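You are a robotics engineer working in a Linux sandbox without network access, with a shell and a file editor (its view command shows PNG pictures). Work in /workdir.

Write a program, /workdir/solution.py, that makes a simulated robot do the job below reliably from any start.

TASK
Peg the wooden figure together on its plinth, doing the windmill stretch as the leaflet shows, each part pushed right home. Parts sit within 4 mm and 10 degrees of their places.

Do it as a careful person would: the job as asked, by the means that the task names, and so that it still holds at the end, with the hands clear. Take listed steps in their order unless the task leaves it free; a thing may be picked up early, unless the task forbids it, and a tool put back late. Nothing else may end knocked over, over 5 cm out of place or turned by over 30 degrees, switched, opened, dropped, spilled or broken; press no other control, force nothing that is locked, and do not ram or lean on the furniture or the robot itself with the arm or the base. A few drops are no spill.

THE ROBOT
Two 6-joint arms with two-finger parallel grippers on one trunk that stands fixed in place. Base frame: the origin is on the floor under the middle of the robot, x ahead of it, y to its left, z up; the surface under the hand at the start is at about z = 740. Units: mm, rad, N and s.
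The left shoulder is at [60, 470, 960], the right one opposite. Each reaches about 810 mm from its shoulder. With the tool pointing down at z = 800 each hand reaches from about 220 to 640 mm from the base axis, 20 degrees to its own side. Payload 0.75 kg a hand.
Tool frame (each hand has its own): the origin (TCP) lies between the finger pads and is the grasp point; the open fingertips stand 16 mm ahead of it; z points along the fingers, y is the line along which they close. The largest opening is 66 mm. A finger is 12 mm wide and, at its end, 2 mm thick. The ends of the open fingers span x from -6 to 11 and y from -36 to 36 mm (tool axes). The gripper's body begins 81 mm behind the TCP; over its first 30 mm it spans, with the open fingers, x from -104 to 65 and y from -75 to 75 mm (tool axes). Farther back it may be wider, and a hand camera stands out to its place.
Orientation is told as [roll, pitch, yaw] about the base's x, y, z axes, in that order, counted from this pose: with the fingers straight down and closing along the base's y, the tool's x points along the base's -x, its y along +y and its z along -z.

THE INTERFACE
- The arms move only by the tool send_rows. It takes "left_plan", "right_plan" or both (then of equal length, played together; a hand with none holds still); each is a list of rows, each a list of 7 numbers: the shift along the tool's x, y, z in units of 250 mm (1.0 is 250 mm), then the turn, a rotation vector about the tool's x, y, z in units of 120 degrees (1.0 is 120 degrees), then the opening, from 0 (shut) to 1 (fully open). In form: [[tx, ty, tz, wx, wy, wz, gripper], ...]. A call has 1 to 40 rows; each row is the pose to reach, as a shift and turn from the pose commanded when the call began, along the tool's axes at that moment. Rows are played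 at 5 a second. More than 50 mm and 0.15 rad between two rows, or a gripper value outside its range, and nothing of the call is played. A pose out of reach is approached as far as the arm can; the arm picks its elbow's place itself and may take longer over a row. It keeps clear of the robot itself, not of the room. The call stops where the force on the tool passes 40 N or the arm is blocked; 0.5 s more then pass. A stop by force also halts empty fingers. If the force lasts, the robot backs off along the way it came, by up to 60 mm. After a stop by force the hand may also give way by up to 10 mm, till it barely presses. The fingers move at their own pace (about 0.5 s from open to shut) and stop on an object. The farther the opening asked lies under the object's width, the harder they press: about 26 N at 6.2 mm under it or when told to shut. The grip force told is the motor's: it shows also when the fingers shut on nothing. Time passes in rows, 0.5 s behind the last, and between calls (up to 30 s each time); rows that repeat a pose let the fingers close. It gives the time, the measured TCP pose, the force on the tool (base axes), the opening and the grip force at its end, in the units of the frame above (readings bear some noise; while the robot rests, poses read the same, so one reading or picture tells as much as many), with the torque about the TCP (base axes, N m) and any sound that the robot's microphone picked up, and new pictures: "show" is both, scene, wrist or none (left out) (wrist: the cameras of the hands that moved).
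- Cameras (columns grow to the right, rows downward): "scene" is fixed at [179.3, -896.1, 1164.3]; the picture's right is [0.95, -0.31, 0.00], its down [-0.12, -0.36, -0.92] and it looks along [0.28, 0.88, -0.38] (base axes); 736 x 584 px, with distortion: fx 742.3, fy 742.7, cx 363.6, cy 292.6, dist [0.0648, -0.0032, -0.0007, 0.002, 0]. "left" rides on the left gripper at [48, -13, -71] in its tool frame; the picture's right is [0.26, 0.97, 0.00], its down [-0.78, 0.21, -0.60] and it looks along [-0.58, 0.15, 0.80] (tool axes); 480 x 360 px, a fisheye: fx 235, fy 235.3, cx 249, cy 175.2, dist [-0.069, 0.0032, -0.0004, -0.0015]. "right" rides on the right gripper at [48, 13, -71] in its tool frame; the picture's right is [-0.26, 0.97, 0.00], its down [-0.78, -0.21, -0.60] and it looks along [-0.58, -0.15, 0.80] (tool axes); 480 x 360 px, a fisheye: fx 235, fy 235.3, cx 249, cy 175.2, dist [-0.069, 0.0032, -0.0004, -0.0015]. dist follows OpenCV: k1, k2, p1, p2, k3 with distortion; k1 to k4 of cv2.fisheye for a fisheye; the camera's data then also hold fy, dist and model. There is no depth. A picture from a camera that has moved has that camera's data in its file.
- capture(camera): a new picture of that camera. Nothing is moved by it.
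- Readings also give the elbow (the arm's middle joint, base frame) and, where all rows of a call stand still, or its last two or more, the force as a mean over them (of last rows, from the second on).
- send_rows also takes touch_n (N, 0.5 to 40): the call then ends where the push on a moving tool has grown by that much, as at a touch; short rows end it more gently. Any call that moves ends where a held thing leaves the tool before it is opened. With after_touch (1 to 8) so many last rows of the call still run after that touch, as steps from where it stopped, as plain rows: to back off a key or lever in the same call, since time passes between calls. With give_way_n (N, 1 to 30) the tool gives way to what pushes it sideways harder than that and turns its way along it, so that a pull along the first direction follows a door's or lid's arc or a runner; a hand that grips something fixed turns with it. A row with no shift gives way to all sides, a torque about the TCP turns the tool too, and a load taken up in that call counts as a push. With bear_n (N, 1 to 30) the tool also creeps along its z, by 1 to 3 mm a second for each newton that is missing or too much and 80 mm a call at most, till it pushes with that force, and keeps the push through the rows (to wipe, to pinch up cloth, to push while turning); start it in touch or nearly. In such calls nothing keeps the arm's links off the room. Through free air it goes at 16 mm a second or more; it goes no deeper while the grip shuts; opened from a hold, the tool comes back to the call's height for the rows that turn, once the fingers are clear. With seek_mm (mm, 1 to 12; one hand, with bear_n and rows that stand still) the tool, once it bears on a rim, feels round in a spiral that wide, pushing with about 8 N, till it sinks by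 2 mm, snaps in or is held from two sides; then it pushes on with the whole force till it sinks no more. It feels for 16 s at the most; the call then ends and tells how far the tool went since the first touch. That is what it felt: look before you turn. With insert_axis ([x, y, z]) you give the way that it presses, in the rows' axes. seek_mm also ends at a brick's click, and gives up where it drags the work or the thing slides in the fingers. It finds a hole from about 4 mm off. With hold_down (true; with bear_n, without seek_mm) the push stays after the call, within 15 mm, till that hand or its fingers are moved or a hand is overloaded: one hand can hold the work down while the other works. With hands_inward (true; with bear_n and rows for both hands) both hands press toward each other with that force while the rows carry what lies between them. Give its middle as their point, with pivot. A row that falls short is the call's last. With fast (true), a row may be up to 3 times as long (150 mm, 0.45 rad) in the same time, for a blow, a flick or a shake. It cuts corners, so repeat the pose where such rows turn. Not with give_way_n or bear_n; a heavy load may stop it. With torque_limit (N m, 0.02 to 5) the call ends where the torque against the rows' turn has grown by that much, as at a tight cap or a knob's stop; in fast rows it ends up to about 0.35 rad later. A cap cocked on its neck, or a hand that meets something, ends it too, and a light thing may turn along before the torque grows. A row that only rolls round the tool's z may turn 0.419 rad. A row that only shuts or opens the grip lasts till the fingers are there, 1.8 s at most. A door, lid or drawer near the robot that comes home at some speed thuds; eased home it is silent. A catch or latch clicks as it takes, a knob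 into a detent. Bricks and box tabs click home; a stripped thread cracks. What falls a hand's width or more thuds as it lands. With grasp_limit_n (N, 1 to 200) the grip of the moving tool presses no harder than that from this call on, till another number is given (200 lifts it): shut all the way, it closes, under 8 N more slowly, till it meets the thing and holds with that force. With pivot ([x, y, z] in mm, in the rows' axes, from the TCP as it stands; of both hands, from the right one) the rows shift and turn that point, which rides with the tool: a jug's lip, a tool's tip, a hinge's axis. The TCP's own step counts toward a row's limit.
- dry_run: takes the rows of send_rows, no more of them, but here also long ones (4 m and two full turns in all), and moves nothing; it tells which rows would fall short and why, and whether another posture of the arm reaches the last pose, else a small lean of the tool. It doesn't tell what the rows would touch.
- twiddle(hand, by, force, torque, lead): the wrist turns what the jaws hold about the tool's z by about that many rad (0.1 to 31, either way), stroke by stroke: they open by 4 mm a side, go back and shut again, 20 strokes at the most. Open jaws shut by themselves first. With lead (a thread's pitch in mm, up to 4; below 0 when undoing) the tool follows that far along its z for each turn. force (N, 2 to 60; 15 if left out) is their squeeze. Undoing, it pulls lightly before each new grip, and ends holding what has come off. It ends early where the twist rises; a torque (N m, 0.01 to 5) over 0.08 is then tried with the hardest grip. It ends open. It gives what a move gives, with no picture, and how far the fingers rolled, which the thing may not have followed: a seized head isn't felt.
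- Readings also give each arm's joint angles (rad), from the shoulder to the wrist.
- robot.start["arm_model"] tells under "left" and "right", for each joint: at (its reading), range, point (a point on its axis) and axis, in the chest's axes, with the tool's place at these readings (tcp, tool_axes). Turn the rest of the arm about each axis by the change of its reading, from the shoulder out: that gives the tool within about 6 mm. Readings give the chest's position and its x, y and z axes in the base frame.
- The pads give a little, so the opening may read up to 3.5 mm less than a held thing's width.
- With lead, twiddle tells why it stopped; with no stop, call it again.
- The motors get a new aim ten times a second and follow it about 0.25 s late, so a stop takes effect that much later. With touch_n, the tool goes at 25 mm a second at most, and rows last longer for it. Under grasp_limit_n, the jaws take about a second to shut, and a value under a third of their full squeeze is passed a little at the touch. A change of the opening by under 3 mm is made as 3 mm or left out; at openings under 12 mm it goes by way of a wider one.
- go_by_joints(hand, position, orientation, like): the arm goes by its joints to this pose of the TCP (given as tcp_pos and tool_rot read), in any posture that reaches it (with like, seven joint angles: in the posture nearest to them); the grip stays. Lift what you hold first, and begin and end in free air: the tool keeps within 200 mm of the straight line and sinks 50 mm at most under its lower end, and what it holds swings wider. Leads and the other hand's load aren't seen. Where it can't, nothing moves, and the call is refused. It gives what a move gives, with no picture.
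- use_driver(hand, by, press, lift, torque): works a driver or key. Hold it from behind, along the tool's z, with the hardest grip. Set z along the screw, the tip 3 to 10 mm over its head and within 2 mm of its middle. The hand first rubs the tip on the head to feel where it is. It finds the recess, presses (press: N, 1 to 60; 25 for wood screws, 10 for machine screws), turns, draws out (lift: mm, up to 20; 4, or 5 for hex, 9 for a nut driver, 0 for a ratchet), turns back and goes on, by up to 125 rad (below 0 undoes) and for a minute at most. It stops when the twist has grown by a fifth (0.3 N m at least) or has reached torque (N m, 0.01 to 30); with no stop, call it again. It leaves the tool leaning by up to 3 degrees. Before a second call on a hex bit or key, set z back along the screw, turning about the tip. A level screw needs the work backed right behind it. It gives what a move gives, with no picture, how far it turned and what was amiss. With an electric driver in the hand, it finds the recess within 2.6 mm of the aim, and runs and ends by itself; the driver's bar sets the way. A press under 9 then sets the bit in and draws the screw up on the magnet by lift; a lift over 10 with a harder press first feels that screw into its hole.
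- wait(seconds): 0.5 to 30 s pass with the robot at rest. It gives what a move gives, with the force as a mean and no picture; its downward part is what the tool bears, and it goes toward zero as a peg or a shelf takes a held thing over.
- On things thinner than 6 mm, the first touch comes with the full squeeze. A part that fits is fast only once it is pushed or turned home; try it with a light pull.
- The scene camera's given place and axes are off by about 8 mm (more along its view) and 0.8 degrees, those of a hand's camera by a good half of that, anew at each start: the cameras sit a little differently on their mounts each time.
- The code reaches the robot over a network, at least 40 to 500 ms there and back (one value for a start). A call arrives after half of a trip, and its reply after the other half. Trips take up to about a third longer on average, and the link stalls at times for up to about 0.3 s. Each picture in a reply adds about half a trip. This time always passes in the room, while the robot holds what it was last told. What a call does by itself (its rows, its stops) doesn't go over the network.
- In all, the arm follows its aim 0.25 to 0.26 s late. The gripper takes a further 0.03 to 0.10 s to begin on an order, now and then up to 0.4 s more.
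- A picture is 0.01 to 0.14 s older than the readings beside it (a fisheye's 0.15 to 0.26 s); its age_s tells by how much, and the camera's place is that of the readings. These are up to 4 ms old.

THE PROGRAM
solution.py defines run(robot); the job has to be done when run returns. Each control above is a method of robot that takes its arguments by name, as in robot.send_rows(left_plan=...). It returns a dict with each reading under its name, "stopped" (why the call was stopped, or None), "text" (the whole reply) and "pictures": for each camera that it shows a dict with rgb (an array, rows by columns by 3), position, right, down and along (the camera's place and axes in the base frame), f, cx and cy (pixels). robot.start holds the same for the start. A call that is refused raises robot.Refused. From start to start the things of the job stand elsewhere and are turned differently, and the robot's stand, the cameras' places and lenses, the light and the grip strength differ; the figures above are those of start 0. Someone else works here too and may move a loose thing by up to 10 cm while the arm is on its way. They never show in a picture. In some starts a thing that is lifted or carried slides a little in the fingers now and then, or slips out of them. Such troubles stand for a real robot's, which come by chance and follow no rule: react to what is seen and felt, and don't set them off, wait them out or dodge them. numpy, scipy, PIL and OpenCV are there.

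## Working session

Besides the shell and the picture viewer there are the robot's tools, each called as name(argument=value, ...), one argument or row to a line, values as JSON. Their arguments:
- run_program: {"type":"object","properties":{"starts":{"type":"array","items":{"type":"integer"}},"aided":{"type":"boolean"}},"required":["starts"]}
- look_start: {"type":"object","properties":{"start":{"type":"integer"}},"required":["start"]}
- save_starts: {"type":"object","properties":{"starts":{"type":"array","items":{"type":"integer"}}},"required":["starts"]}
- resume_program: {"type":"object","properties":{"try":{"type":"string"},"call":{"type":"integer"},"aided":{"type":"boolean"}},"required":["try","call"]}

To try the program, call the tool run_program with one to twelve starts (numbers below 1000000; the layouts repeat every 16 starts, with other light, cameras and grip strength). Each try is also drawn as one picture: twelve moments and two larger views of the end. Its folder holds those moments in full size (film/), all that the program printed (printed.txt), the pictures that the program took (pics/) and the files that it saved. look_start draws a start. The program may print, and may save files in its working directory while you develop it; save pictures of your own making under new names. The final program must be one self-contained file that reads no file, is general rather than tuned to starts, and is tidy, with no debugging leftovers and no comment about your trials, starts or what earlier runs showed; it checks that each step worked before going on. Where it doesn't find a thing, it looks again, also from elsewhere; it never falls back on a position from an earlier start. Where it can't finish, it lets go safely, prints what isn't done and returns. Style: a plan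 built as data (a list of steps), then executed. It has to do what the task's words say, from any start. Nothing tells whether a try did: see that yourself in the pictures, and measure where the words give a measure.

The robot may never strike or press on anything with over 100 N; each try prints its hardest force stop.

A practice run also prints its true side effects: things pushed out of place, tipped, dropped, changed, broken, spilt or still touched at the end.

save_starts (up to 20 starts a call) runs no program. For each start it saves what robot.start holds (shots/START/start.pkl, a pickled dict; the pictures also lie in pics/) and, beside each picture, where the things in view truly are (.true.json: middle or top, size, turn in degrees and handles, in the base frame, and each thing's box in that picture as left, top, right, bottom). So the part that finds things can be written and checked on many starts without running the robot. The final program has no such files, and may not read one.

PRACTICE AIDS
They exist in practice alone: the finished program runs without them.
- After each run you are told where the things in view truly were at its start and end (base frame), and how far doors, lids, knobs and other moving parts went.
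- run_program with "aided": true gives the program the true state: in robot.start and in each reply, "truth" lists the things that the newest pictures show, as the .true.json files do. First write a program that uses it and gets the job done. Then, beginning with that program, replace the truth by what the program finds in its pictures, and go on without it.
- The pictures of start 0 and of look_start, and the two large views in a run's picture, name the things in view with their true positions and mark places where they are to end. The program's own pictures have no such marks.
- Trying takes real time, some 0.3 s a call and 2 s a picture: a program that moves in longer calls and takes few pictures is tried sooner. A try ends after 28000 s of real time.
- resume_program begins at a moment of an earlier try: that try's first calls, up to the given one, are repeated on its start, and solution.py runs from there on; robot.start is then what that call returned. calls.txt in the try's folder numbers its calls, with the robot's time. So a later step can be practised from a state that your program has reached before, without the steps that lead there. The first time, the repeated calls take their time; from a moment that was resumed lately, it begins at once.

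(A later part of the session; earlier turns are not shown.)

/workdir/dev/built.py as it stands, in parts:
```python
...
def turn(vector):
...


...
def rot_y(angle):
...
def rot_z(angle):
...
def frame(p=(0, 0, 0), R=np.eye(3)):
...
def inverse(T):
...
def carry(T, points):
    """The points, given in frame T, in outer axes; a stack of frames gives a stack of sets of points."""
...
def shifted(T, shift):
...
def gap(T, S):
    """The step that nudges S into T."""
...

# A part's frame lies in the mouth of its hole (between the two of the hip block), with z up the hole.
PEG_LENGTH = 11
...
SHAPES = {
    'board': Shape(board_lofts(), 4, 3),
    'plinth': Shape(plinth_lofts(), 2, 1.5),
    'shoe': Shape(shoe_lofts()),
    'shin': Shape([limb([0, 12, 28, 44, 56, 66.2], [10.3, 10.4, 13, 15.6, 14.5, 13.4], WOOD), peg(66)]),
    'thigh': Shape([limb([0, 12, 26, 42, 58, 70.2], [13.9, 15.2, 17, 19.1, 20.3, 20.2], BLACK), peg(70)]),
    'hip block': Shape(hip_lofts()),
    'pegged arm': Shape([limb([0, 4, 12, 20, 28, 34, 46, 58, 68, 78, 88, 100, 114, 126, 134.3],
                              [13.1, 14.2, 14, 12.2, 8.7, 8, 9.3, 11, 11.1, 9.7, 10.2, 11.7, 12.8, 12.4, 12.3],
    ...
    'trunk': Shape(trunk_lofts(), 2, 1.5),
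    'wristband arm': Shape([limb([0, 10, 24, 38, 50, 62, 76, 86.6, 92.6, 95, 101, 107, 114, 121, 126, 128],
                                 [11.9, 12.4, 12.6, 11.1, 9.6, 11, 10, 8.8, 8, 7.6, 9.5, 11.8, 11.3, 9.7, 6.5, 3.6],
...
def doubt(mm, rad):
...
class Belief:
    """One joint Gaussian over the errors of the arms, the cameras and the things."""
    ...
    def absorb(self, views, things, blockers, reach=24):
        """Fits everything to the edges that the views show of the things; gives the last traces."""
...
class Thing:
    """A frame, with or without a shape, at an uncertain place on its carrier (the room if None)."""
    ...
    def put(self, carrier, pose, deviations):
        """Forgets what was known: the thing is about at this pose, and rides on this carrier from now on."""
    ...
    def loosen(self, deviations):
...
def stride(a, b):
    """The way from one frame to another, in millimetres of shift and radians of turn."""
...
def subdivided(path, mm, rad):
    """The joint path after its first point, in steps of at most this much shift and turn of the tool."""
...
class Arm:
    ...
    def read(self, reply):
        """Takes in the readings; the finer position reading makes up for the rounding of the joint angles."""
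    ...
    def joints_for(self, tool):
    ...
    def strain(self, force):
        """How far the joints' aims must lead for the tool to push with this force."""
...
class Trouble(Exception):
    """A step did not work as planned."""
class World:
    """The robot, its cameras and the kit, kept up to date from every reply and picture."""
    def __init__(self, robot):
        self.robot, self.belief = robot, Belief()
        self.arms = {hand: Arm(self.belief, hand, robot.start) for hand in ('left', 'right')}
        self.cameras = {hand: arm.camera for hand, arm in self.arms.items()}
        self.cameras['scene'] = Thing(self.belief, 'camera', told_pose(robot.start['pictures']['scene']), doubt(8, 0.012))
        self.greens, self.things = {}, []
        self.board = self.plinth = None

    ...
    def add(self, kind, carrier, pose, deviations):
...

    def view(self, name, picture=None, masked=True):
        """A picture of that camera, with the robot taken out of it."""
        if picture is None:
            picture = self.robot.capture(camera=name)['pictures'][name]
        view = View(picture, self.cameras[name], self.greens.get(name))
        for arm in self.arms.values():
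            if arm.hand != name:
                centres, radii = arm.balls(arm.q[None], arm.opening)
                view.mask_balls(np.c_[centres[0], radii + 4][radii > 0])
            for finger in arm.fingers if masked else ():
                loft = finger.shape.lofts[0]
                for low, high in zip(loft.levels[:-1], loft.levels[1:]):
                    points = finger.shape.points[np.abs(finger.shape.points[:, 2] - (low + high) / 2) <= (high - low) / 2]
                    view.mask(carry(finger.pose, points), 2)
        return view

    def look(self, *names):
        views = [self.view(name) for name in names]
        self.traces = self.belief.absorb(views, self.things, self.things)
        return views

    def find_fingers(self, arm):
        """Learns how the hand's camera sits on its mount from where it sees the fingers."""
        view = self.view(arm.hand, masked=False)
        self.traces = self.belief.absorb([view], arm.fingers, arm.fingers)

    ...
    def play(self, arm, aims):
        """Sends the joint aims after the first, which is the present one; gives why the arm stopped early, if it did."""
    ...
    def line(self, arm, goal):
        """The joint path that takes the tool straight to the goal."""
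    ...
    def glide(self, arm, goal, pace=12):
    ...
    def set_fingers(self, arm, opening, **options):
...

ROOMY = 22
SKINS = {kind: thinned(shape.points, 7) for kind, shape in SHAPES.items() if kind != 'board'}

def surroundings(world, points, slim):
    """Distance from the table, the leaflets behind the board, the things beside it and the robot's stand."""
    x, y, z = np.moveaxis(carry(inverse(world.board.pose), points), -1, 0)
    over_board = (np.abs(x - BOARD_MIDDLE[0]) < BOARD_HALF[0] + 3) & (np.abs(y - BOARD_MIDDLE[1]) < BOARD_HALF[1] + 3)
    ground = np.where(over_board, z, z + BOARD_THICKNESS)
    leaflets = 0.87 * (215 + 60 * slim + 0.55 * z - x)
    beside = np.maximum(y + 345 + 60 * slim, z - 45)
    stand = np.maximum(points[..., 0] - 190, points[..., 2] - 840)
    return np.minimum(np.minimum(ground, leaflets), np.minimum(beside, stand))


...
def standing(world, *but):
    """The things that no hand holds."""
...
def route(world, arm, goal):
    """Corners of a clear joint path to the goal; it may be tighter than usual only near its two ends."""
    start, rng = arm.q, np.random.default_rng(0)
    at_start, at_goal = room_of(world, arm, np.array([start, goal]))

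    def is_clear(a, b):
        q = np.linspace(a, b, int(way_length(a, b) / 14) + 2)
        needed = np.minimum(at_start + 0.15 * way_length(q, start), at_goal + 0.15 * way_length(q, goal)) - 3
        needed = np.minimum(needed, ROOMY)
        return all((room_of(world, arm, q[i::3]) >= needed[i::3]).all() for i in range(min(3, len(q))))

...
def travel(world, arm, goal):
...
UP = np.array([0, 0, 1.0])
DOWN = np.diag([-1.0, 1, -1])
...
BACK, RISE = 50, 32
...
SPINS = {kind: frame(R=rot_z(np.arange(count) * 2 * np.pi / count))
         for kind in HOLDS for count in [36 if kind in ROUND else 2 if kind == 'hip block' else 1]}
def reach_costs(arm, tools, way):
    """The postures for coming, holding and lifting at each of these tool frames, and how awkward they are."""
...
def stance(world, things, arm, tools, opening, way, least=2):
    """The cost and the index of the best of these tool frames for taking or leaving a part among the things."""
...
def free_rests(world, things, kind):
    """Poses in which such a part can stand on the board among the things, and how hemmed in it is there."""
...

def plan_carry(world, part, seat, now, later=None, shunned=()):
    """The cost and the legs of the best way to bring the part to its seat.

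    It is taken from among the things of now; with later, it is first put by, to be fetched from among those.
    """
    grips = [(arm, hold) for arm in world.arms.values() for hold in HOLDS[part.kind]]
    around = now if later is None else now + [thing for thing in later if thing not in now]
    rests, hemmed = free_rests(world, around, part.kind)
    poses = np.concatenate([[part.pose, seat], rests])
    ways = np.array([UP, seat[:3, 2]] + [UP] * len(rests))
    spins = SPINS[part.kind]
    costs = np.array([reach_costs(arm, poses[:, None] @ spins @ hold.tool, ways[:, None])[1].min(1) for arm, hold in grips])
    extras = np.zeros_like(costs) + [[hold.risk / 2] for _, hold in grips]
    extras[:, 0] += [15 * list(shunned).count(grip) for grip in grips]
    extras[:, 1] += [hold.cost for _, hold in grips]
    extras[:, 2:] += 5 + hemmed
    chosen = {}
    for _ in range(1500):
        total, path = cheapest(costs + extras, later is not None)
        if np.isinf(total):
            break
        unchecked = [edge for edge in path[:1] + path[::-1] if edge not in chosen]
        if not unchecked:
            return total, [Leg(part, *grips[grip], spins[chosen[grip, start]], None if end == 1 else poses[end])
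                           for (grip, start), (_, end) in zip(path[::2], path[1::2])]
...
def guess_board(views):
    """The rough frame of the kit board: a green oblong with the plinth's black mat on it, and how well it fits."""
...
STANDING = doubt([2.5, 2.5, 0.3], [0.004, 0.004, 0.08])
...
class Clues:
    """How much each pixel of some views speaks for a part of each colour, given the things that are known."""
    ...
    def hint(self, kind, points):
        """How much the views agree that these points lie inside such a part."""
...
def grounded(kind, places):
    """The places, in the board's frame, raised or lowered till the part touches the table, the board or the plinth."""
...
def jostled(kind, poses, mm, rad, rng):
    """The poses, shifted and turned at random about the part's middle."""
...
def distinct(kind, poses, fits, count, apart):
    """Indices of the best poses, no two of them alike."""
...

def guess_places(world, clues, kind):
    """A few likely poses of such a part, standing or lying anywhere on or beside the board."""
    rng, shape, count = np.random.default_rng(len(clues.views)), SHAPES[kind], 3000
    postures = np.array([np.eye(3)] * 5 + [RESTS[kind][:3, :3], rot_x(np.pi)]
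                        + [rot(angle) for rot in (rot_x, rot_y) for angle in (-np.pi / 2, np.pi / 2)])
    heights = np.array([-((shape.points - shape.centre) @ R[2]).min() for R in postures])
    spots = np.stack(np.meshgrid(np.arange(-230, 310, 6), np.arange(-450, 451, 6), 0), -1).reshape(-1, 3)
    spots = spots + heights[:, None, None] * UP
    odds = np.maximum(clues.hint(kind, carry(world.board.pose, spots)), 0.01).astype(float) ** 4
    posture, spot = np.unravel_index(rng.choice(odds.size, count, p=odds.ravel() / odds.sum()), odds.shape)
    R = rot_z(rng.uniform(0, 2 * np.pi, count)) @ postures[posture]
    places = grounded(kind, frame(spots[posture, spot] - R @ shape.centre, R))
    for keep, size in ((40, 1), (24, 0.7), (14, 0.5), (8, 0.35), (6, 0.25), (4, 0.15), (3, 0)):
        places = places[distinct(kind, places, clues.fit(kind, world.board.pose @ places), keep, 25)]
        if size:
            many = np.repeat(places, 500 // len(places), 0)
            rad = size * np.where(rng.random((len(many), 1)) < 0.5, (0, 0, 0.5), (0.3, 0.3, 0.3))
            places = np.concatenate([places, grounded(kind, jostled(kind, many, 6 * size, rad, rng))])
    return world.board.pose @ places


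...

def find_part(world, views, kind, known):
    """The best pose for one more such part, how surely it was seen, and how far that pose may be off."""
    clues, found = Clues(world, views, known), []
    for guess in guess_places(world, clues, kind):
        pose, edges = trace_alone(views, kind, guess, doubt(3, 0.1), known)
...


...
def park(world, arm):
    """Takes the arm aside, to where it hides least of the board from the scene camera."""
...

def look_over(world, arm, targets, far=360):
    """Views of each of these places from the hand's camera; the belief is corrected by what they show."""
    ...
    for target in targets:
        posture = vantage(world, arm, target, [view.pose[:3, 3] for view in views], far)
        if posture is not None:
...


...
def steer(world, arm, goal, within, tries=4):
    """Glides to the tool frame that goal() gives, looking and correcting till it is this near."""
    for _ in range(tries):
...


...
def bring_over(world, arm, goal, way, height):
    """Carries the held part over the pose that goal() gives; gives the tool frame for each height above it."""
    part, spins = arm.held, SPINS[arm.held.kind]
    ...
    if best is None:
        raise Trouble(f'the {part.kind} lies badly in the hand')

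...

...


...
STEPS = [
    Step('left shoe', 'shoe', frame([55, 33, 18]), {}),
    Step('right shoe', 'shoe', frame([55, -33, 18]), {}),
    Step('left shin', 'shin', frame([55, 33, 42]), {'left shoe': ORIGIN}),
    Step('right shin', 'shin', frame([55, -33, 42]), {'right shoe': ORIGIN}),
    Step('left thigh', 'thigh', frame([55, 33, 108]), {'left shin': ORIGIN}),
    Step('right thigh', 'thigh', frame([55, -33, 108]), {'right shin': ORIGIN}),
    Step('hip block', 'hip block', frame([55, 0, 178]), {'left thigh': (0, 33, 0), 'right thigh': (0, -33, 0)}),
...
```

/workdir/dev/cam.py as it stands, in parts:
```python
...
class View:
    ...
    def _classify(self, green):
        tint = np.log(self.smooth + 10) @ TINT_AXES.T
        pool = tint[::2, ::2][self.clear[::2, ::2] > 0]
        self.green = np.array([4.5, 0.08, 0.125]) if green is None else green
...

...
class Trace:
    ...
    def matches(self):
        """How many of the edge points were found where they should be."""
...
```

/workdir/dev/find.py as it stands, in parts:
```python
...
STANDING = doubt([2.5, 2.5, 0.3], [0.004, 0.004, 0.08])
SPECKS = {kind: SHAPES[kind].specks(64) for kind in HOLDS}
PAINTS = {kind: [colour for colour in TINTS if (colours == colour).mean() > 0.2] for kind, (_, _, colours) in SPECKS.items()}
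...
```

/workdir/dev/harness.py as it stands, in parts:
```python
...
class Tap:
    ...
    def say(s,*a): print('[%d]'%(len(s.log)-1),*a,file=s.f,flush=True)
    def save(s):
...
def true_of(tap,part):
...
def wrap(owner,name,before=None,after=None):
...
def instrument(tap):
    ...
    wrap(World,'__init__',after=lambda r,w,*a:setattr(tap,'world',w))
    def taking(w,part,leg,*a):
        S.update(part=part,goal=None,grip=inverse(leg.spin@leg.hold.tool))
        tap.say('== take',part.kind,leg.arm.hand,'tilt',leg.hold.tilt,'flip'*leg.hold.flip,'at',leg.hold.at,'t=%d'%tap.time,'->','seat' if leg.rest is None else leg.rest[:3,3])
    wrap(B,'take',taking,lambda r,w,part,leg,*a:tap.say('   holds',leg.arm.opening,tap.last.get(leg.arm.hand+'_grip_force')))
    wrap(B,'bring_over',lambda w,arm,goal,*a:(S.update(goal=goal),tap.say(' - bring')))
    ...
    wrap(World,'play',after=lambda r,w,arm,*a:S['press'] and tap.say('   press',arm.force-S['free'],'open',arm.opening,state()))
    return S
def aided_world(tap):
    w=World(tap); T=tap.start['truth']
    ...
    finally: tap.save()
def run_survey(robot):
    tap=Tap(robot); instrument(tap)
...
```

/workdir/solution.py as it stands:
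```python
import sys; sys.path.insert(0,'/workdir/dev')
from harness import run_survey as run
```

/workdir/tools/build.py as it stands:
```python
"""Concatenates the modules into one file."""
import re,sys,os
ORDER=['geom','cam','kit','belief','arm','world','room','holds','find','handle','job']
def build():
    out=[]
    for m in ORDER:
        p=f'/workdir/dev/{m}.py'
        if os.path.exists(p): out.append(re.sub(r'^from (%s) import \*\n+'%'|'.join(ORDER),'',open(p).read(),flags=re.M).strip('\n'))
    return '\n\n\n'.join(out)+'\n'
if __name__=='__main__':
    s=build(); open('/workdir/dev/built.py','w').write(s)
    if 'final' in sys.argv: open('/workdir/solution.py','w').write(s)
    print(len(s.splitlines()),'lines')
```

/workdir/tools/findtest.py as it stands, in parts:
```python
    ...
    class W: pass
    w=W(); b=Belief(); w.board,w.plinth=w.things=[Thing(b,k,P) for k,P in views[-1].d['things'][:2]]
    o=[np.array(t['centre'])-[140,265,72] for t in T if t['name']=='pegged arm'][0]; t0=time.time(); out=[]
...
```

```bash
cd /workdir && python3 - <<'EOF'
p='/workdir/dev/world.py'; s=open(p).read()
s=s.replace('''        self.greens, self.things = {}, []
''','''        self.greens, self.things, self.traces = {}, [], []
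''')
s=s.replace('''    def view(self, name''','''    def loose(self, kind=None):
        """The parts that lie about, neither held nor built in."""
        return [thing for thing in self.things[2:] if thing.carrier is self.board and kind in (None, thing.kind)]

    def view(self, name''',1)
old=s[s.index("    def look(self"):s.index("    def find_fingers")]
new='''    def absorb(self, views, reach=24):
        self.traces = self.belief.absorb(views, self.things, self.things, reach)
        return views

    def look(self, *names):
        self.board.loosen(doubt([0.05, 0.05, 0], [0, 0, 1e-4]))
        return self.absorb([self.view(name) for name in names])

    def seen(self, thing):
        """The share of the thing's edges that the last look found, and how many were in sight."""
        traces = [trace for trace in self.traces if trace.thing is thing]
        count = sum(len(trace.points) for trace in traces)
        return sum(trace.matches() for trace in traces) / max(count, 1), count

'''
s=s.replace(old,new)
s=s.replace("        self.traces = self.belief.absorb([view], arm.fingers","        self.belief.absorb([view], arm.fingers")
open(p,'w').write(s)

p='/workdir/dev/find.py'; s=open(p).read()
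s=s.replace('''def guess_places(world, clues, kind):
    """A few likely poses of such a part, standing or lying anywhere on or beside the board."""
    rng, shape, count = np.random.default_rng(len(clues.views)), SHAPES[kind], 3000
''','''def guess_places(world, clues, kind):
    """A few likely poses of such a part, standing or lying anywhere on or beside the board."""
    rng, shape, count = world.rng, SHAPES[kind], 3000
''')
s=s.replace('''    spots = np.stack(np.meshgrid(np.arange(-230, 310, 6), np.arange(-450, 451, 6), 0), -1).reshape(-1, 3)
    spots = spots + heights[:, None, None] * UP
    odds = np.maximum(clues.hint(kind, carry(world.board.pose, spots)), 0.01).astype(float) ** 4
    posture, spot = np.unravel_index(rng.choice(odds.size, count, p=odds.ravel() / odds.sum()), odds.shape)
    R = rot_z(rng.uniform(0, 2 * np.pi, count)) @ postures[posture]
    places = grounded(kind, frame(spots[posture, spot] - R @ shape.centre, R))
''','''    spots = np.dstack(np.meshgrid(np.arange(-230, 310, 6), np.arange(-450, 451, 6), 0)) + heights[:, None, None, None] * UP
    points = carry(world.board.pose, spots.reshape(-1, 3))
    hints = np.where(points[:, 0] > STAND_FRONT + 30, clues.hint(kind, points), 0).reshape(spots.shape[:-1])
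    odds = np.maximum(hints, 0.01).astype(float) ** 3
    odds /= ndimage.gaussian_filter(odds.mean(0), 5) ** 0.6 + 0.01
    picked = np.unravel_index(rng.choice(odds.size, count, p=odds.ravel() / odds.sum()), odds.shape)
    R = rot_z(rng.uniform(0, 2 * np.pi, count)) @ postures[picked[0]]
    places = grounded(kind, frame(spots[picked] - R @ shape.centre, R))
''')
s=s.replace('''def find_part(world''','''def refit(world, views, part, mm, rad):
    """The pose near the believed one in which the part's colours fit the views best."""
    clues, poses = Clues(world, views, [thing for thing in world.things if thing is not part]), part.pose[None]
    for size in (1, 0.6, 0.4, 0.25, 0.15):
        many = np.repeat(poses, 600 // len(poses), 0)
        poses = np.concatenate([poses, jostled(part.kind, many, mm * size, rad * size, world.rng)])
        poses = poses[distinct(part.kind, poses, clues.fit(part.kind, poses), 6, 4)]
    return poses[0]


def find_part(world''')
s+='''

def locate(world, kind, views, sweeps):
    """Adds one more part of this kind to the world; looks closer at what may be one, and then at the sweeps."""
    sweeps, visited = list(sweeps), []
    while True:
        sure, pose, deviations = find_part(world, views, kind, standing(world))
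        middle = carry(pose, SHAPES[kind].centre)
        visits = sum(np.linalg.norm(middle - place) < 50 for place in visited)
        if sure > (1.15, 1.0, 0.85)[min(visits, 2)]:
            return world.add(kind, world.board, pose, deviations)
        if sure > 0.6 and visits < 2 and len(visited) < 6:
            visited.append(middle)
            target, far = middle, 240
        elif sweeps:
            target, far = carry(world.board.pose, sweeps.pop(0)), 320
        else:
            return None
        arm = min(world.arms.values(), key=lambda each: np.linalg.norm(each.shoulder - target))
        park(world, world.other(arm))
        views += look_over(world, arm, [target], far, views)


SWEEPS = [(x, y, 20) for x in (-110, 130) for y in (-230, 0, 230)] + [(0, -380, 10), (0, 380, 10)]
# The parts of the kit, the large ones first, so that none is taken for a smaller one.
STOCK = ['trunk', 'hip block', 'pegged arm', 'wristband arm', 'thigh', 'thigh', 'shin', 'shin', 'head', 'shoe', 'shoe']


def missing(world):
    kinds = list(STOCK)
    for thing in world.things[2:]:
        kinds.remove(thing.kind)
    return kinds


def take_stock(world, views, near=None):
    """Finds the parts whose places are not known, looking near this point of the board first."""
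    sweeps = SWEEPS if near is None else sorted(SWEEPS, key=lambda sweep: np.linalg.norm(sweep - near))
    for kind in missing(world):
        locate(world, kind, views, sweeps)


def find_board(world):
    """Finds the board and the plinth; where the first pictures do not show them, from other places."""
    pictures = world.robot.start['pictures']
    for y in (250, 450, 120, None):
        views = [world.view(name, pictures.get(name)) for name in world.cameras]
        fit, pose = guess_board(views)
        if fit > 0.25:
            world.board = world.add('board', None, pose, doubt([18, 18, 3], [1e-4, 1e-4, 0.05]))
            world.plinth = world.add('plinth', world.board, pose, doubt([2, 2, 0.1], [1e-4, 1e-4, 0.02]))
            return world.absorb(views, 30)
        if y is None:
            raise Trouble('the kit board is not to be seen')
        for arm in world.arms.values():
            world.glide(arm, frame([290, arm.side * y, 1080], DOWN), 30)
        pictures = {}


def survey(world):
    """Looks the board over with every camera and finds the parts."""
    for arm in world.arms.values():
        world.find_fingers(arm)
    find_board(world)
    views = []
    for arm in world.arms.values():
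        park(world, world.other(arm))
        views += look_over(world, arm, carry(world.board.pose, [(x, arm.side * y, 20) for x, y in ((-40, 190), (50, 190), (-30, 0))]))
    park(world, arm)
    views += world.look('scene')
    for name, camera in world.cameras.items():
        world.greens[name] = np.median([view.green for view in views if view.camera is camera], 0)
    take_stock(world, views)
'''
s=s.replace('''def look_over(world, arm, targets, far=360):''','''def look_over(world, arm, targets, far=360, earlier=()):''').replace("[view.pose[:3, 3] for view in views], far)","[view.pose[:3, 3] for view in [*earlier, *views]], far)")
open(p,'w').write(s)
p='/workdir/dev/world.py'; s=open(p).read()
s=s.replace("self.robot, self.belief = robot, Belief()","self.robot, self.belief, self.rng = robot, Belief(), np.random.default_rng(0)")
open(p,'w').write(s)
p='/workdir/dev/room.py'; s=open(p).read()
s=s.replace("ROOMY = 22\n","ROOMY, STAND_FRONT = 22, 190\n").replace("points[..., 0] - 190","points[..., 0] - STAND_FRONT").replace("start, rng = arm.q, np.random.default_rng(0)","start, rng = arm.q, world.rng")
open(p,'w').write(s)
p='/workdir/dev/cam.py'; s=open(p).read()
old=s[s.index("        pool = tint"):s.index("        tint -= ")]
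new='''        self.green = green
        if green is None:
            pool, self.green = tint[::2, ::2][self.clear[::2, ::2] > 0], np.array([4.5, 0.08, 0.125])
            for width in (0.3, 0.15, 0.1):
                near = (np.abs(pool - self.green) < (0.8, width, 0.05)).all(1)
                if near.sum() > 400:
                    self.green = np.median(pool[near], 0)
'''
open(p,'w').write(s.replace(old,new))
p='/workdir/dev/holds.py'; s=open(p).read()
s=s.replace("def plan_carry(world, part, seat, now, later=None, shunned=()):","def plan_carry(world, part, seat, now, later=None, avoid=()):")
s=s.replace("""    It is taken from among the things of now; with later, it is first put by, to be fetched from among those.
""","""    It is taken from among the things of now. With later, it is first put by, away from the points to avoid,
    to be fetched from among those things.
""")
s=s.replace("    extras[:, 0] += [15 * list(shunned).count(grip) for grip in grips]\n","    extras[:, 0] += [6 * world.failed_grips.count(grip) for grip in grips]\n")
s=s.replace("    extras[:, 2:] += 5 + hemmed\n","    extras[:, 2:] += 5 + hemmed + np.maximum(0, 150 - cdist(rests[:, :3, 3], np.reshape(avoid, (-1, 3)))).sum(1) / 3\n")
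open(p,'w').write(s)
p='/workdir/dev/world.py'; s=open(p).read()
s=s.replace("self.greens, self.things, self.traces = {}, [], []","self.greens, self.things, self.traces, self.failed_grips = {}, [], [], []")
open(p,'w').write(s)
EOF
cat > dev/handle.py <<'EOF'
from find import *

# ---------------------------------------------------------------- taking, setting down and pegging


def watch(world, part, *cameras):
    """Looks at the part; if it is not where it was believed to be, seeks it close by, and else gives it up."""
    views = world.look(*cameras)
    share, count = world.seen(part)
    if share < 0.35 and count > 10:
        part.put(part.carrier, refit(world, views, part, 6, 0.2), doubt(2.5, 0.08))
        world.absorb(views)
        if world.seen(part)[0] < 0.35:
            if part.carrier is world.board:
                world.things.remove(part)
            raise Trouble(f'the {part.kind} is not where it should be')


def steer(world, arm, part, goal, within, tries):
    """Glides to the tool frame that goal() gives, looking and correcting till it is this near."""
    for _ in range(tries):
        world.glide(arm, goal(), 8)
        watch(world, part, arm.hand)
        shift, angle = stride(arm.pose, goal())
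        if shift + 30 * angle < within:
            break


def take(world, leg):
    arm, hold, part = leg.arm, leg.hold, leg.part

    def tool(back):
        return part.pose @ leg.spin @ hold.tool @ frame([0, 0, -back])

    park(world, world.other(arm))
    arm.opening_asked = hold.opening
    planned = tool(BACK)
    travel(world, arm, arm.joints_for(planned))
    part.loosen(doubt([1.5, 1.5, 0.3], [0.01, 0.01, 0.04]))
    watch(world, part, arm.hand)
    shift, angle = stride(planned, tool(BACK))
    if shift + 50 * angle > 15:
        raise Trouble(f'the {part.kind} lies otherwise than it seemed')
    steer(world, arm, part, lambda: tool(22), 3.5, 3)
    steer(world, arm, part, lambda: tool(0), 1.8, 4)
    world.set_fingers(arm, 0)
    world.set_fingers(arm, 0)
    if not -5 < arm.opening - hold.width < 4:
        raise Trouble(f'the fingers missed the {part.kind}')
    part.put(arm, part.pose, doubt(2, 0.04))
    arm.held = part
    watch(world, part, arm.hand)
    world.glide(arm, shifted(arm.pose, UP * RISE), 6)
    part.loosen(doubt(1.5, 0.04))
    watch(world, part, arm.hand)


def bring_over(world, arm, goal, way):
    """Carries the held part over the pose that goal() gives; gives the tool frame for each height above it."""
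    part, spins = arm.held, SPINS[arm.held.kind]
    _, best = stance(world, standing(world), arm, goal() @ spins @ inverse(part.place), arm.opening + 12, way, -1.5)
    if best is None:
        raise Trouble(f'the {part.kind} lies badly in the hand')

    def tool(above):
        return shifted(goal(), way * above) @ spins[best] @ inverse(part.place)

    travel(world, arm, arm.joints_for(tool(RISE + 6)))
    part.loosen(doubt(2, 0.05))
    watch(world, part, arm.hand, 'scene')
    return tool


def line_up(world, arm, tool, way, height, within):
    """Brings the held part to this height over its goal, and no farther than within off its line."""
    part = arm.held
    for drop in (8, 2, 1, 0.5, 0, 0, 0):
        world.glide(arm, tool(height + drop), 6)
        part.loosen(doubt(0.4, 0.008))
        watch(world, part, *[arm.hand, 'scene'][:1 + (drop < 8 and part.kind in ('hip block', 'trunk'))])
        miss = gap(tool(height), arm.pose)
        if drop < 8 and np.linalg.norm(np.cross(miss[:3], way)) + 30 * np.linalg.norm(miss[3:]) < within:
            break


def press(world, arm, goal, way, forces):
    """Leads the tool straight to the goal, pushes along the way with each force till it is there, and eases off."""
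    free = arm.force
    aims = arm.aims(subdivided(np.array([arm.q, *world.line(arm, goal)]), 2.5, 0.02))
    lead = aims[-1]
    for force in [*forces[1:], None]:
        if world.play(arm, np.concatenate([aims, subdivided(np.array([aims[-1], lead]), 4, 0.02), [lead] * 3])):
            raise Trouble(f'the {arm.hand} arm was stopped as it pushed')
        felt = free - arm.force
        aims = lead[None]
        if force is None or (felt @ way > forces[0] and (goal - arm.pose)[:3, 3] @ way < 1):
            break
        lead = lead + 0.8 * arm.strain(max(force, felt @ way) * way - felt)
    eased = arm.q + arm.slack
    world.play(arm, np.concatenate([aims, subdivided(np.array([lead, eased]), 8, 0.04), [eased]]))


def let_go(world, arm, carrier, pose, deviations):
    """Opens the hand and draws it back; the part is left about at this pose."""
    part = arm.held
    world.set_fingers(arm, arm.opening + 16)
    part.put(carrier, pose, deviations)
    arm.held = None
    world.glide(arm, arm.pose @ frame([0, 0, -BACK]))
    return part


def set_down(world, arm, pose):
    place = inverse(world.board.pose) @ pose
    tool = bring_over(world, arm, lambda: world.board.pose @ place, UP)
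    line_up(world, arm, tool, UP, 5, 2.5)
    press(world, arm, tool(-0.5), -UP, [1, 2])
    lying = inverse(world.board.pose) @ arm.held.pose
    spins = SPINS[arm.held.kind]
    lying = frame([*lying[:2, 3], place[2, 3]], min((place @ spins)[:, :3, :3], key=lambda R: np.abs(R - lying[:3, :3]).sum()))
    part = let_go(world, arm, world.board, world.board.pose @ lying, STANDING if place[2, 2] > 0.99 else doubt(2, 0.04))
    watch(world, part, arm.hand)


def off_seat(part, seat):
    """How far the part stands proud of its seat, how far aside, and by how many radians it leans."""
    place = inverse(seat) @ part.pose
    return place[2, 3], np.linalg.norm(place[:2, 3]), np.linalg.norm(place[:2, 2])


def peg_on(world, arm, place):
    """Pegs the held part at this place on the plinth, and sees that it is home."""
    def seat():
        return world.plinth.pose @ place

    part, way = arm.held, seat()[:3, 2]
    tool = bring_over(world, arm, seat, way)
    for tries_left in (2, 1, 0):
        line_up(world, arm, tool, way, PEG_LENGTH + 3, 1)
        press(world, arm, tool(0), -way, [7, 9, 12, 14] if way[2] > 0.5 else [3, 4, 5, 6])
        part.loosen(doubt(2, 0.05))
        world.plinth.loosen(doubt([0.7, 0.7, 0], [0, 0, 0.005]))
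        watch(world, part, arm.hand, 'scene')
        proud, aside, lean = off_seat(part, seat())
        if proud < 2.5 and aside < 4:
            break
        world.glide(arm, shifted(arm.pose, way * (PEG_LENGTH + 10 - proud)), 4)
        if not tries_left:
            raise Trouble(f'the {part.kind} does not go on')
    let_go(world, arm, world.plinth, seat(), doubt(2, 0.03))
    watch(world, part, arm.hand, 'scene')
    proud, aside, lean = off_seat(part, seat())
    if proud > 1.8 or aside > 3 or lean > 0.07:
        part.put(world.board, part.pose, doubt(2, 0.04))
        raise Trouble(f'the {part.kind} is not home')
    part.put(world.plinth, seat(), doubt(0.3, 0.004))
EOF
cat > dev/job.py <<'EOF'
from handle import *

# ---------------------------------------------------------------- the job


class Step:
    """Peg a part of this kind at this place on the plinth."""

    def __init__(self, name, kind, place):
        self.name, self.kind, self.place = name, kind, place


STEPS = [
    Step('left shoe', 'shoe', frame([55, 33, 18])),
    Step('right shoe', 'shoe', frame([55, -33, 18])),
    Step('left shin', 'shin', frame([55, 33, 42])),
    Step('right shin', 'shin', frame([55, -33, 42])),
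    Step('left thigh', 'thigh', frame([55, 33, 108])),
    Step('right thigh', 'thigh', frame([55, -33, 108])),
    Step('hip block', 'hip block', frame([55, 0, 178])),
    Step('pegged arm', 'pegged arm', frame([-45, 0, 18])),
    Step('trunk', 'trunk', frame([-45, 0, 152])),
    Step('wristband arm', 'wristband arm', frame([-45, 0, 258])),
    Step('head', 'head', frame([-74, 0, 209.4], rot_y(-np.pi / 2))),
]


class Job:
    """Works through the steps, one carry at a time, from what the world looks like after each."""

    def __init__(self, world):
        self.world, self.built, self.foreseen = world, {}, set()

    def last_step(self, part):
        return [step for step in STEPS if step.kind == part.kind][-1]

    def things_at(self, step, part):
        """What will stand about when this step comes, the part aside."""
        world, earlier = self.world, [each for each in STEPS[:STEPS.index(step)] if each not in self.built]
        used = [thing for thing in world.loose() if thing.kind != step.kind and thing.kind in [each.kind for each in earlier]]
        return standing(world, part, *used) + [Thing(world.belief, each.kind, world.plinth.pose @ each.place) for each in earlier]

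    def put_by(self, part, avoid=()):
        """The cost and legs of setting the part down now where it can be fetched at its turn."""
        world, step = self.world, self.last_step(part)
        return plan_carry(world, part, world.plinth.pose @ step.place, standing(world, part), self.things_at(step, part), avoid)

    def early_leg(self, step):
        """A carry that fetches a later part out of a corner that the growing figure would shut off, if there is one."""
        world = self.world
        for part in world.loose():
            last = self.last_step(part)
            if last is not step and part not in self.foreseen:
                self.foreseen.add(part)
                cost, _ = plan_carry(world, part, world.plinth.pose @ last.place, self.things_at(last, part))
                if cost > 25:
                    cost_now, legs = self.put_by(part)
                    if cost_now < cost - 3:
                        return legs[0]
        return None

    def next_leg(self, step):
        """The next carry toward this step: of its own part, or of one that is in the way."""
        world, seat = self.world, self.world.plinth.pose @ step.place
        parts = world.loose(step.kind)
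        if not parts:
            raise Trouble(f'no {step.kind} is to be seen')
        _, legs = min([plan_carry(world, part, seat, standing(world, part)) for part in parts], key=lambda plan: plan[0])
        if legs:
            return legs[0]
        for part in parts:
            for other in sorted(world.loose(), key=lambda thing: np.linalg.norm(thing.middle - part.middle))[1:6]:
                _, legs = plan_carry(world, part, seat, standing(world, part, other))
                avoid = [other.middle, part.middle] + [leg.rest[:3, 3] for leg in legs[:-1]]
                for leg in self.put_by(other, avoid)[1] if legs else ():
                    return leg
        raise Trouble(f'there is no way to carry the {step.kind}')

    def check_stock(self):
        """Sees whether the loose parts still stand where they stood, and finds those that do not."""
        world = self.world
        for part in world.loose():
            part.loosen(doubt([0.3, 0.3, 0], [0, 0, 0.01]))
        views = world.look('scene')
        gone = [part for part in world.loose() if world.seen(part)[0] < 0.15 and world.seen(part)[1] > 25]
        for part in gone:
            world.things.remove(part)
        if missing(world):
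            take_stock(world, views)

    def advance(self, step):
        world = self.world
        self.check_stock()
        leg = self.early_leg(step) or self.next_leg(step)
        world.failed_grips.append((leg.arm, leg.hold))
        take(world, leg)
        if leg.rest is None:
            peg_on(world, leg.arm, step.place)
            self.built[step] = leg.part
        else:
            set_down(world, leg.arm, leg.rest)
        world.failed_grips.pop()

    def recover(self):
        """Empties the hands and takes them aside."""
        world = self.world
        for arm in world.arms.values():
            part = arm.held
            if part is not None and arm.opening < 3:
                world.things.remove(part)
                arm.held = None
            elif part is not None:
                rests, hemmed = free_rests(world, standing(world), part.kind)
                tools = rests[:, None] @ SPINS[part.kind] @ inverse(part.place)
                for i in np.argsort(reach_costs(arm, tools, UP)[1].min(1) + hemmed)[:200]:
                    if stance(world, standing(world), arm, tools[i], arm.opening + 16, UP)[0] < 8:
                        set_down(world, arm, rests[i])
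                        break
            if arm.held is None:
                if arm.opening_asked == 0:
                    world.set_fingers(arm, arm.opening + 24)
                park(world, arm)

    def work(self):
        troubles = 0
        for step in STEPS:
            while step not in self.built:
                try:
                    self.advance(step)
                except Trouble as trouble:
                    troubles += 1
                    print(f'{step.name}: {trouble}')
                    if troubles > 4:
                        raise
                    self.recover()


def run(robot):
    world = World(robot)
    job = Job(world)
    survey(world)
    job.work()
    for arm in world.arms.values():
        park(world, arm)
EOF
python3 - <<'EOF'
p='/workdir/dev/harness.py'; s=open(p).read()
s=s[:s.index('def aided_world')]+'''def run_logged(robot):
    tap=Tap(robot); instrument(tap)
    try: B.run(tap)
    except Exception: tap.say(traceback.format_exc()); print('FAILED')
    finally: tap.save()
'''
s=s.replace("""    def taking(w,part,leg,*a):
""","""    def taking(w,leg,*a):
        part=leg.part
""").replace("lambda r,w,part,leg,*a:tap.say('   holds',leg.arm.opening,tap.last.get(leg.arm.hand+'_grip_force')))","lambda r,w,leg,*a:tap.say('   holds',leg.arm.opening,'grip',[x[2][leg.arm.hand+'_grip_force'] for x in tap.log[-3:] if x[0]=='send_rows']))")
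s=s.replace("    return S\n","""    wrap(B,'find_part',after=lambda r,w,views,kind,*a:tap.say('   find',kind,'%.2f'%r[0],len(views),'views',carry(r[1],SHAPES[kind].centre),'tilt %.0f'%np.degrees(np.arccos(min(1,r[1][2,2]))),true_of(tap,Thing(None,kind,r[1]))))
    wrap(B,'refit',lambda *a:tap.say('   REFIT'))
    wrap(Trouble,'__init__',lambda e,m:tap.say('TROUBLE',m))
    wrap(Job,'check_stock',lambda *a:S.update(part=None,goal=None))
    wrap(B,'plan_carry',lambda *a:S.update(t=time.process_time()),lambda r,w,part,*a:(r[0]>25 or time.process_time()-S['t']>5) and tap.say('   plan',part.kind,'%.0f'%r[0],len(r[1]),'legs','%.0fs'%(time.process_time()-S['t'])))
    return S
""")
open(p,'w').write(s)
EOF
sed -i 's/run_survey/run_logged/' solution.py; sed -i 's/w=W(); b=Belief();/w=W(); w.rng=np.random.default_rng(0); b=Belief();/' tools/findtest.py; python3 tools/build.py; python3 -m pyflakes dev/built.py 2>&1 | head; (python3 tools/findtest.py 013_start3 > /tmp/p1 2>&1 &  python3 tools/findtest.py 013_start11 > /tmp/p2 2>&1; wait); cat /tmp/p1 /tmp/p2
```

```text
1778 lines
python3.13: No module named pyflakes
013_start3 20s trunk 1.09 d1 y-0 | hip b 1.16 d1 y2 T2/0 | pegge 1.60 d0 | wrist 1.34 d1 | thigh 1.12 d3 | thigh 1.02 d1 | shin 1.28 d1 | shin 1.23 d3 | head 1.06 d1 | shoe 0.94 d5 y-10 T7/0 | shoe 0.68 d2 y8 T18/23
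    extra: thigh 0.56 shin 0.38 head 0.41 shoe 0.47 hip b 0.45
013_start11 20s trunk 1.37 d2 y-0 | hip b 1.65 d1 y-0 | pegge 1.58 d2 | wrist 1.67 d0 | thigh 1.38 d1 T85/84 | thigh 0.57 d303 T110/0 | shin 1.57 d1 | shin 1.30 d1 | head 1.44 d0 | shoe 1.19 d1 y1 | shoe 1.09 d2 y1
    extra: thigh 1.10 shin 0.69 head 0.56 shoe 0.41 hip b 0.16
```

```bash
cd /workdir && python3 - <<'EOF'
p='/workdir/dev/find.py'; s=open(p).read()
s=s.replace('''    for kind in missing(world):
        locate(world, kind, views, sweeps)
''','''    for kind in missing(world):
        sure, pose, deviations = find_part(world, views, kind, standing(world))
        if sure > SURE[0]:
            world.add(kind, world.board, pose, deviations)
    for kind in missing(world):
        locate(world, kind, views, sweeps)
''').replace("if sure > (1.15, 1.0, 0.85)[min(visits, 2)]:","if sure > SURE[min(visits, 2)]:")
s=s.replace("SPECKS = {","# How surely a part must have been seen: from afar, after one closer look, and after two.\nSURE = (1.15, 1.0, 0.85)\nSPECKS = {")
open(p,'w').write(s)
EOF
python3 tools/build.py
```

```text
1784 lines
```

run_program(
  starts=[18,16,20,24],
  aided=true,
)

```text
start 18: the program ran to its end; ended at 41 s after 18 calls; force stops 0; side effects: none; picture: runs/014_start18/film.png
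truly, at the start (base frame, mm): toy shoe middle [361.0, -4.0, 766.0], turned 36.0 degrees; toy shoe middle [276.0, -243.0, 766.0], turned -169.0 degrees; figure shin middle [503.0, 110.0, 787.0], turned 5.0 degrees; figure shin middle [337.0, -311.0, 787.0], turned 165.0 degrees; figure thigh middle [392.0, 118.0, 789.0], turned 145.0 degrees; figure thigh middle [424.0, -465.0, 789.0], turned -139.0 degrees; hip block middle [549.0, -339.0, 771.0], turned -111.0 degrees; pegged arm middle [550.0, 90.0, 821.0], turned -90.0 degrees; figure trunk middle [498.0, 0.0, 807.0], turned -90.0 degrees; wristband arm middle [560.0, -430.0, 813.0], turned -90.0 degrees; figure head middle [549.0, -166.0, 780.0], turned 129.0 degrees; weighted plinth middle [410.0, -175.0, 763.0], turned -90.0 degrees; figure kit board middle [435.0, -175.0, 778.0], turned -90.0 degrees; kneading disc middle [320.0, -575.0, 751.0], turned -90.0 degrees; kneading disc middle [438.0, -575.0, 751.0], turned -90.0 degrees; idler gear middle [545.0, -560.0, 750.0], turned -90.0 degrees
truly, at the end (base frame, mm): toy shoe middle [361.0, -4.0, 766.0], turned 36.0 degrees; toy shoe middle [276.0, -243.0, 766.0], turned -169.0 degrees; figure shin middle [503.0, 110.0, 787.0], turned 5.0 degrees; figure shin middle [337.0, -311.0, 787.0], turned 165.0 degrees; figure thigh middle [392.0, 118.0, 789.0], turned 145.0 degrees; figure thigh middle [424.0, -465.0, 789.0], turned -139.0 degrees; hip block middle [549.0, -339.0, 771.0], turned -111.0 degrees; pegged arm middle [550.0, 90.0, 821.0], turned -90.0 degrees; figure trunk middle [498.0, 0.0, 807.0], turned -90.0 degrees; wristband arm middle [560.0, -430.0, 813.0], turned -90.0 degrees; figure head middle [549.0, -166.0, 780.0], turned 129.0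 degrees; kneading disc middle [320.0, -575.0, 751.0], turned -90.0 degrees; kneading disc middle [438.0, -575.0, 751.0], turned -90.0 degrees; massage knob middle [291.0, -670.0, 753.0], turned 90.0 degrees; massage knob middle [291.0, -730.0, 753.0], turned 90.0 degrees; idler gear middle [545.0, -560.0, 750.0], turned -90.0 degrees
FAILED

start 16: the program ran to its end; ended at 44 s after 18 calls; force stops 0; side effects: none; picture: runs/014_start16/film.png
truly, at the start (base frame, mm): toy shoe middle [552.0, -172.0, 766.0], turned -78.0 degrees; toy shoe middle [268.0, -378.0, 766.0], turned 139.0 degrees; figure shin middle [376.0, 76.0, 787.0], turned -172.0 degrees; figure shin middle [361.0, -364.0, 787.0], turned -10.0 degrees; figure thigh middle [309.0, 50.0, 789.0], turned -121.0 degrees; figure thigh middle [510.0, -402.0, 789.0], turned -13.0 degrees; hip block middle [516.0, -291.0, 771.0], turned 163.0 degrees; pegged arm middle [550.0, 140.0, 821.0], turned -90.0 degrees; figure trunk middle [498.0, 50.0, 807.0], turned -90.0 degrees; wristband arm middle [560.0, -380.0, 813.0], turned -90.0 degrees; figure head middle [555.0, -48.0, 780.0], turned 58.0 degrees; weighted plinth middle [410.0, -125.0, 763.0], turned -90.0 degrees; figure kit board middle [435.0, -125.0, 778.0], turned -90.0 degrees; kneading disc middle [320.0, -525.0, 751.0], turned -90.0 degrees; kneading disc middle [438.0, -525.0, 751.0], turned -90.0 degrees; figure leaflet middle [761.0, -218.0, 873.0], turned -99.0 degrees
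truly, at the end (base frame, mm): toy shoe middle [552.0, -172.0, 766.0], turned -78.0 degrees; toy shoe middle [268.0, -378.0, 766.0], turned 139.0 degrees; figure shin middle [376.0, 76.0, 787.0], turned -172.0 degrees; figure shin middle [361.0, -364.0, 787.0], turned -10.0 degrees; figure thigh middle [309.0, 50.0, 789.0], turned -121.0 degrees; figure thigh middle [510.0, -402.0, 789.0], turned -13.0 degrees; hip block middle [516.0, -291.0, 771.0], turned 163.0 degrees; pegged arm middle [550.0, 140.0, 821.0], turned -90.0 degrees; figure trunk middle [498.0, 50.0, 807.0], turned -90.0 degrees; wristband arm middle [560.0, -380.0, 813.0], turned -90.0 degrees; figure head middle [555.0, -48.0, 780.0], turned 58.0 degrees; kneading disc middle [320.0, -525.0, 751.0], turned -90.0 degrees; massage knob middle [291.0, -620.0, 753.0], turned 90.0 degrees; kneading disc middle [438.0, -525.0, 751.0], turned -90.0 degrees; massage knob middle [291.0, -680.0, 753.0], turned 90.0 degrees; machine housing middle [411.0, -710.0, 765.0], turned -90.0 degrees
FAILED

start 20: the program ran to its end; ended at 36 s after 18 calls; force stops 0; side effects: none; picture: runs/014_start20/film.png
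truly, at the start (base frame, mm): toy shoe middle [320.0, -99.0, 766.0], turned 148.0 degrees; toy shoe middle [526.0, -332.0, 766.0], turned -137.0 degrees; figure shin middle [412.0, 51.0, 787.0], turned -161.0 degrees; figure shin middle [405.0, -315.0, 787.0], turned -155.0 degrees; figure thigh middle [536.0, 146.0, 789.0], turned -96.0 degrees; figure thigh middle [550.0, -417.0, 789.0], turned -87.0 degrees; hip block middle [623.0, -172.0, 771.0], turned -87.0 degrees; pegged arm middle [600.0, 140.0, 821.0], turned -90.0 degrees; figure trunk middle [548.0, 50.0, 807.0], turned -90.0 degrees; wristband arm middle [610.0, -380.0, 813.0], turned -90.0 degrees; figure head middle [540.0, -251.0, 780.0], turned 169.0 degrees; weighted plinth middle [460.0, -125.0, 763.0], turned -90.0 degrees; figure kit board middle [485.0, -125.0, 778.0], turned -90.0 degrees
truly, at the end (base frame, mm): toy shoe middle [320.0, -99.0, 766.0], turned 148.0 degrees; toy shoe middle [526.0, -332.0, 766.0], turned -137.0 degrees; figure shin middle [412.0, 51.0, 787.0], turned -161.0 degrees; figure shin middle [405.0, -315.0, 787.0], turned -155.0 degrees; figure thigh middle [536.0, 146.0, 789.0], turned -96.0 degrees; figure thigh middle [550.0, -417.0, 789.0], turned -87.0 degrees; hip block middle [623.0, -172.0, 771.0], turned -87.0 degrees; pegged arm middle [600.0, 140.0, 821.0], turned -90.0 degrees; figure trunk middle [548.0, 50.0, 807.0], turned -90.0 degrees; wristband arm middle [610.0, -380.0, 813.0], turned -90.0 degrees; figure head middle [540.0, -251.0, 780.0], turned 169.0 degrees; kneading disc middle [370.0, -525.0, 751.0], turned -90.0 degrees; massage knob middle [341.0, -620.0, 753.0], turned 90.0 degrees; kneading disc middle [488.0, -525.0, 751.0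], turned -90.0 degrees; massage knob middle [341.0, -680.0, 753.0], turned 90.0 degrees; massage knob middle [341.0, -740.0, 753.0], turned 90.0 degrees
FAILED

start 24: the program ran to its end; ended at 39 s after 18 calls; force stops 0; side effects: none; picture: runs/014_start24/film.png
truly, at the start (base frame, mm): toy shoe middle [442.0, -335.0, 766.0], turned 42.0 degrees; toy shoe middle [328.0, -414.0, 766.0], turned 110.0 degrees; figure shin middle [353.0, 108.0, 787.0], turned -47.0 degrees; figure shin middle [361.0, -343.0, 787.0], turned -69.0 degrees; figure thigh middle [462.0, 113.0, 789.0], turned -156.0 degrees; figure thigh middle [425.0, -412.0, 789.0], turned 147.0 degrees; hip block middle [615.0, -322.0, 771.0], turned -84.0 degrees; pegged arm middle [600.0, 90.0, 821.0], turned -90.0 degrees; figure trunk middle [548.0, 0.0, 807.0], turned -90.0 degrees; wristband arm middle [610.0, -430.0, 813.0], turned -90.0 degrees; figure head middle [524.0, -298.0, 780.0], turned -74.0 degrees; weighted plinth middle [460.0, -175.0, 763.0], turned -90.0 degrees; figure kit board middle [485.0, -175.0, 778.0], turned -90.0 degrees; kneading disc middle [370.0, -575.0, 751.0], turned -90.0 degrees; kneading disc middle [488.0, -575.0, 751.0], turned -90.0 degrees; idler gear middle [595.0, -560.0, 750.0], turned -90.0 degrees
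truly, at the end (base frame, mm): toy shoe middle [442.0, -335.0, 766.0], turned 42.0 degrees; toy shoe middle [328.0, -414.0, 766.0], turned 110.0 degrees; figure shin middle [353.0, 108.0, 787.0], turned -47.0 degrees; figure shin middle [361.0, -343.0, 787.0], turned -69.0 degrees; figure thigh middle [462.0, 113.0, 789.0], turned -156.0 degrees; figure thigh middle [425.0, -412.0, 789.0], turned 147.0 degrees; hip block middle [615.0, -322.0, 771.0], turned -84.0 degrees; pegged arm middle [600.0, 90.0, 821.0], turned -90.0 degrees; figure trunk middle [548.0, 0.0, 807.0], turned -90.0 degrees; wristband arm middle [610.0, -430.0, 813.0], turned -90.0 degrees; figure head middle [524.0, -298.0, 780.0], turned -74.0 degrees; kneading disc middle [370.0, -575.0, 751.0], turned -90.0 degrees; massage knob middle [341.0, -670.0, 753.0], turned 90.0 degrees; kneading disc middle [488.0, -575.0, 751.0], turned -90.0 degrees; massage knob middle [341.0, -730.0, 753.0], turned 90.0 degrees; massage knob middle [341.0, -790.0, 753.0], turned 90.0 degrees
FAILED
```

```bash
cd /workdir; cat > tools/tiny.py <<'EOF'
"""tiny.py RUNPREFIX: one line per leg, troubles."""
import sys,re,glob
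for d in sorted(glob.glob(f'/workdir/runs/{sys.argv[1]}*')):
    L=open(d+'/notes.txt').read().split('\n'); out=[]
    for i,l in enumerate(L):
        m=re.match(r'\[(\d+)\] == take (.*?) (left|right) tilt (\S+) (flip)? ?at \((.*?)\).*-> (.*)',l)
        if m: out.append('%s:%s-%s%s%s%s%s'%(m[1],m[2][:4],m[3][0].upper(),m[4],'f' if m[5] else '','p' if m[6].endswith('.2') else '','' if m[7]=='seat' else '>'))
        elif 'TROUBLE' in l: out.append('\n   '+l+'\n  ')
        elif 'STOP' in l: out.append('\n   '+l[:130]+'\n  ')
        elif 'REFIT' in l: out.append('refit'+l.split()[0])
        elif re.match(r'\w*(Error|Refused)',l): out.append('\n   '+l[:200])
    print(d.split('/')[-1],*out)
EOF
python3 tools/tiny.py 014
```

```text
014_start16 
   IndexError: list index out of range
014_start18 
   IndexError: list index out of range
014_start20 
   IndexError: list index out of range
014_start24 
   IndexError: list index out of range
```

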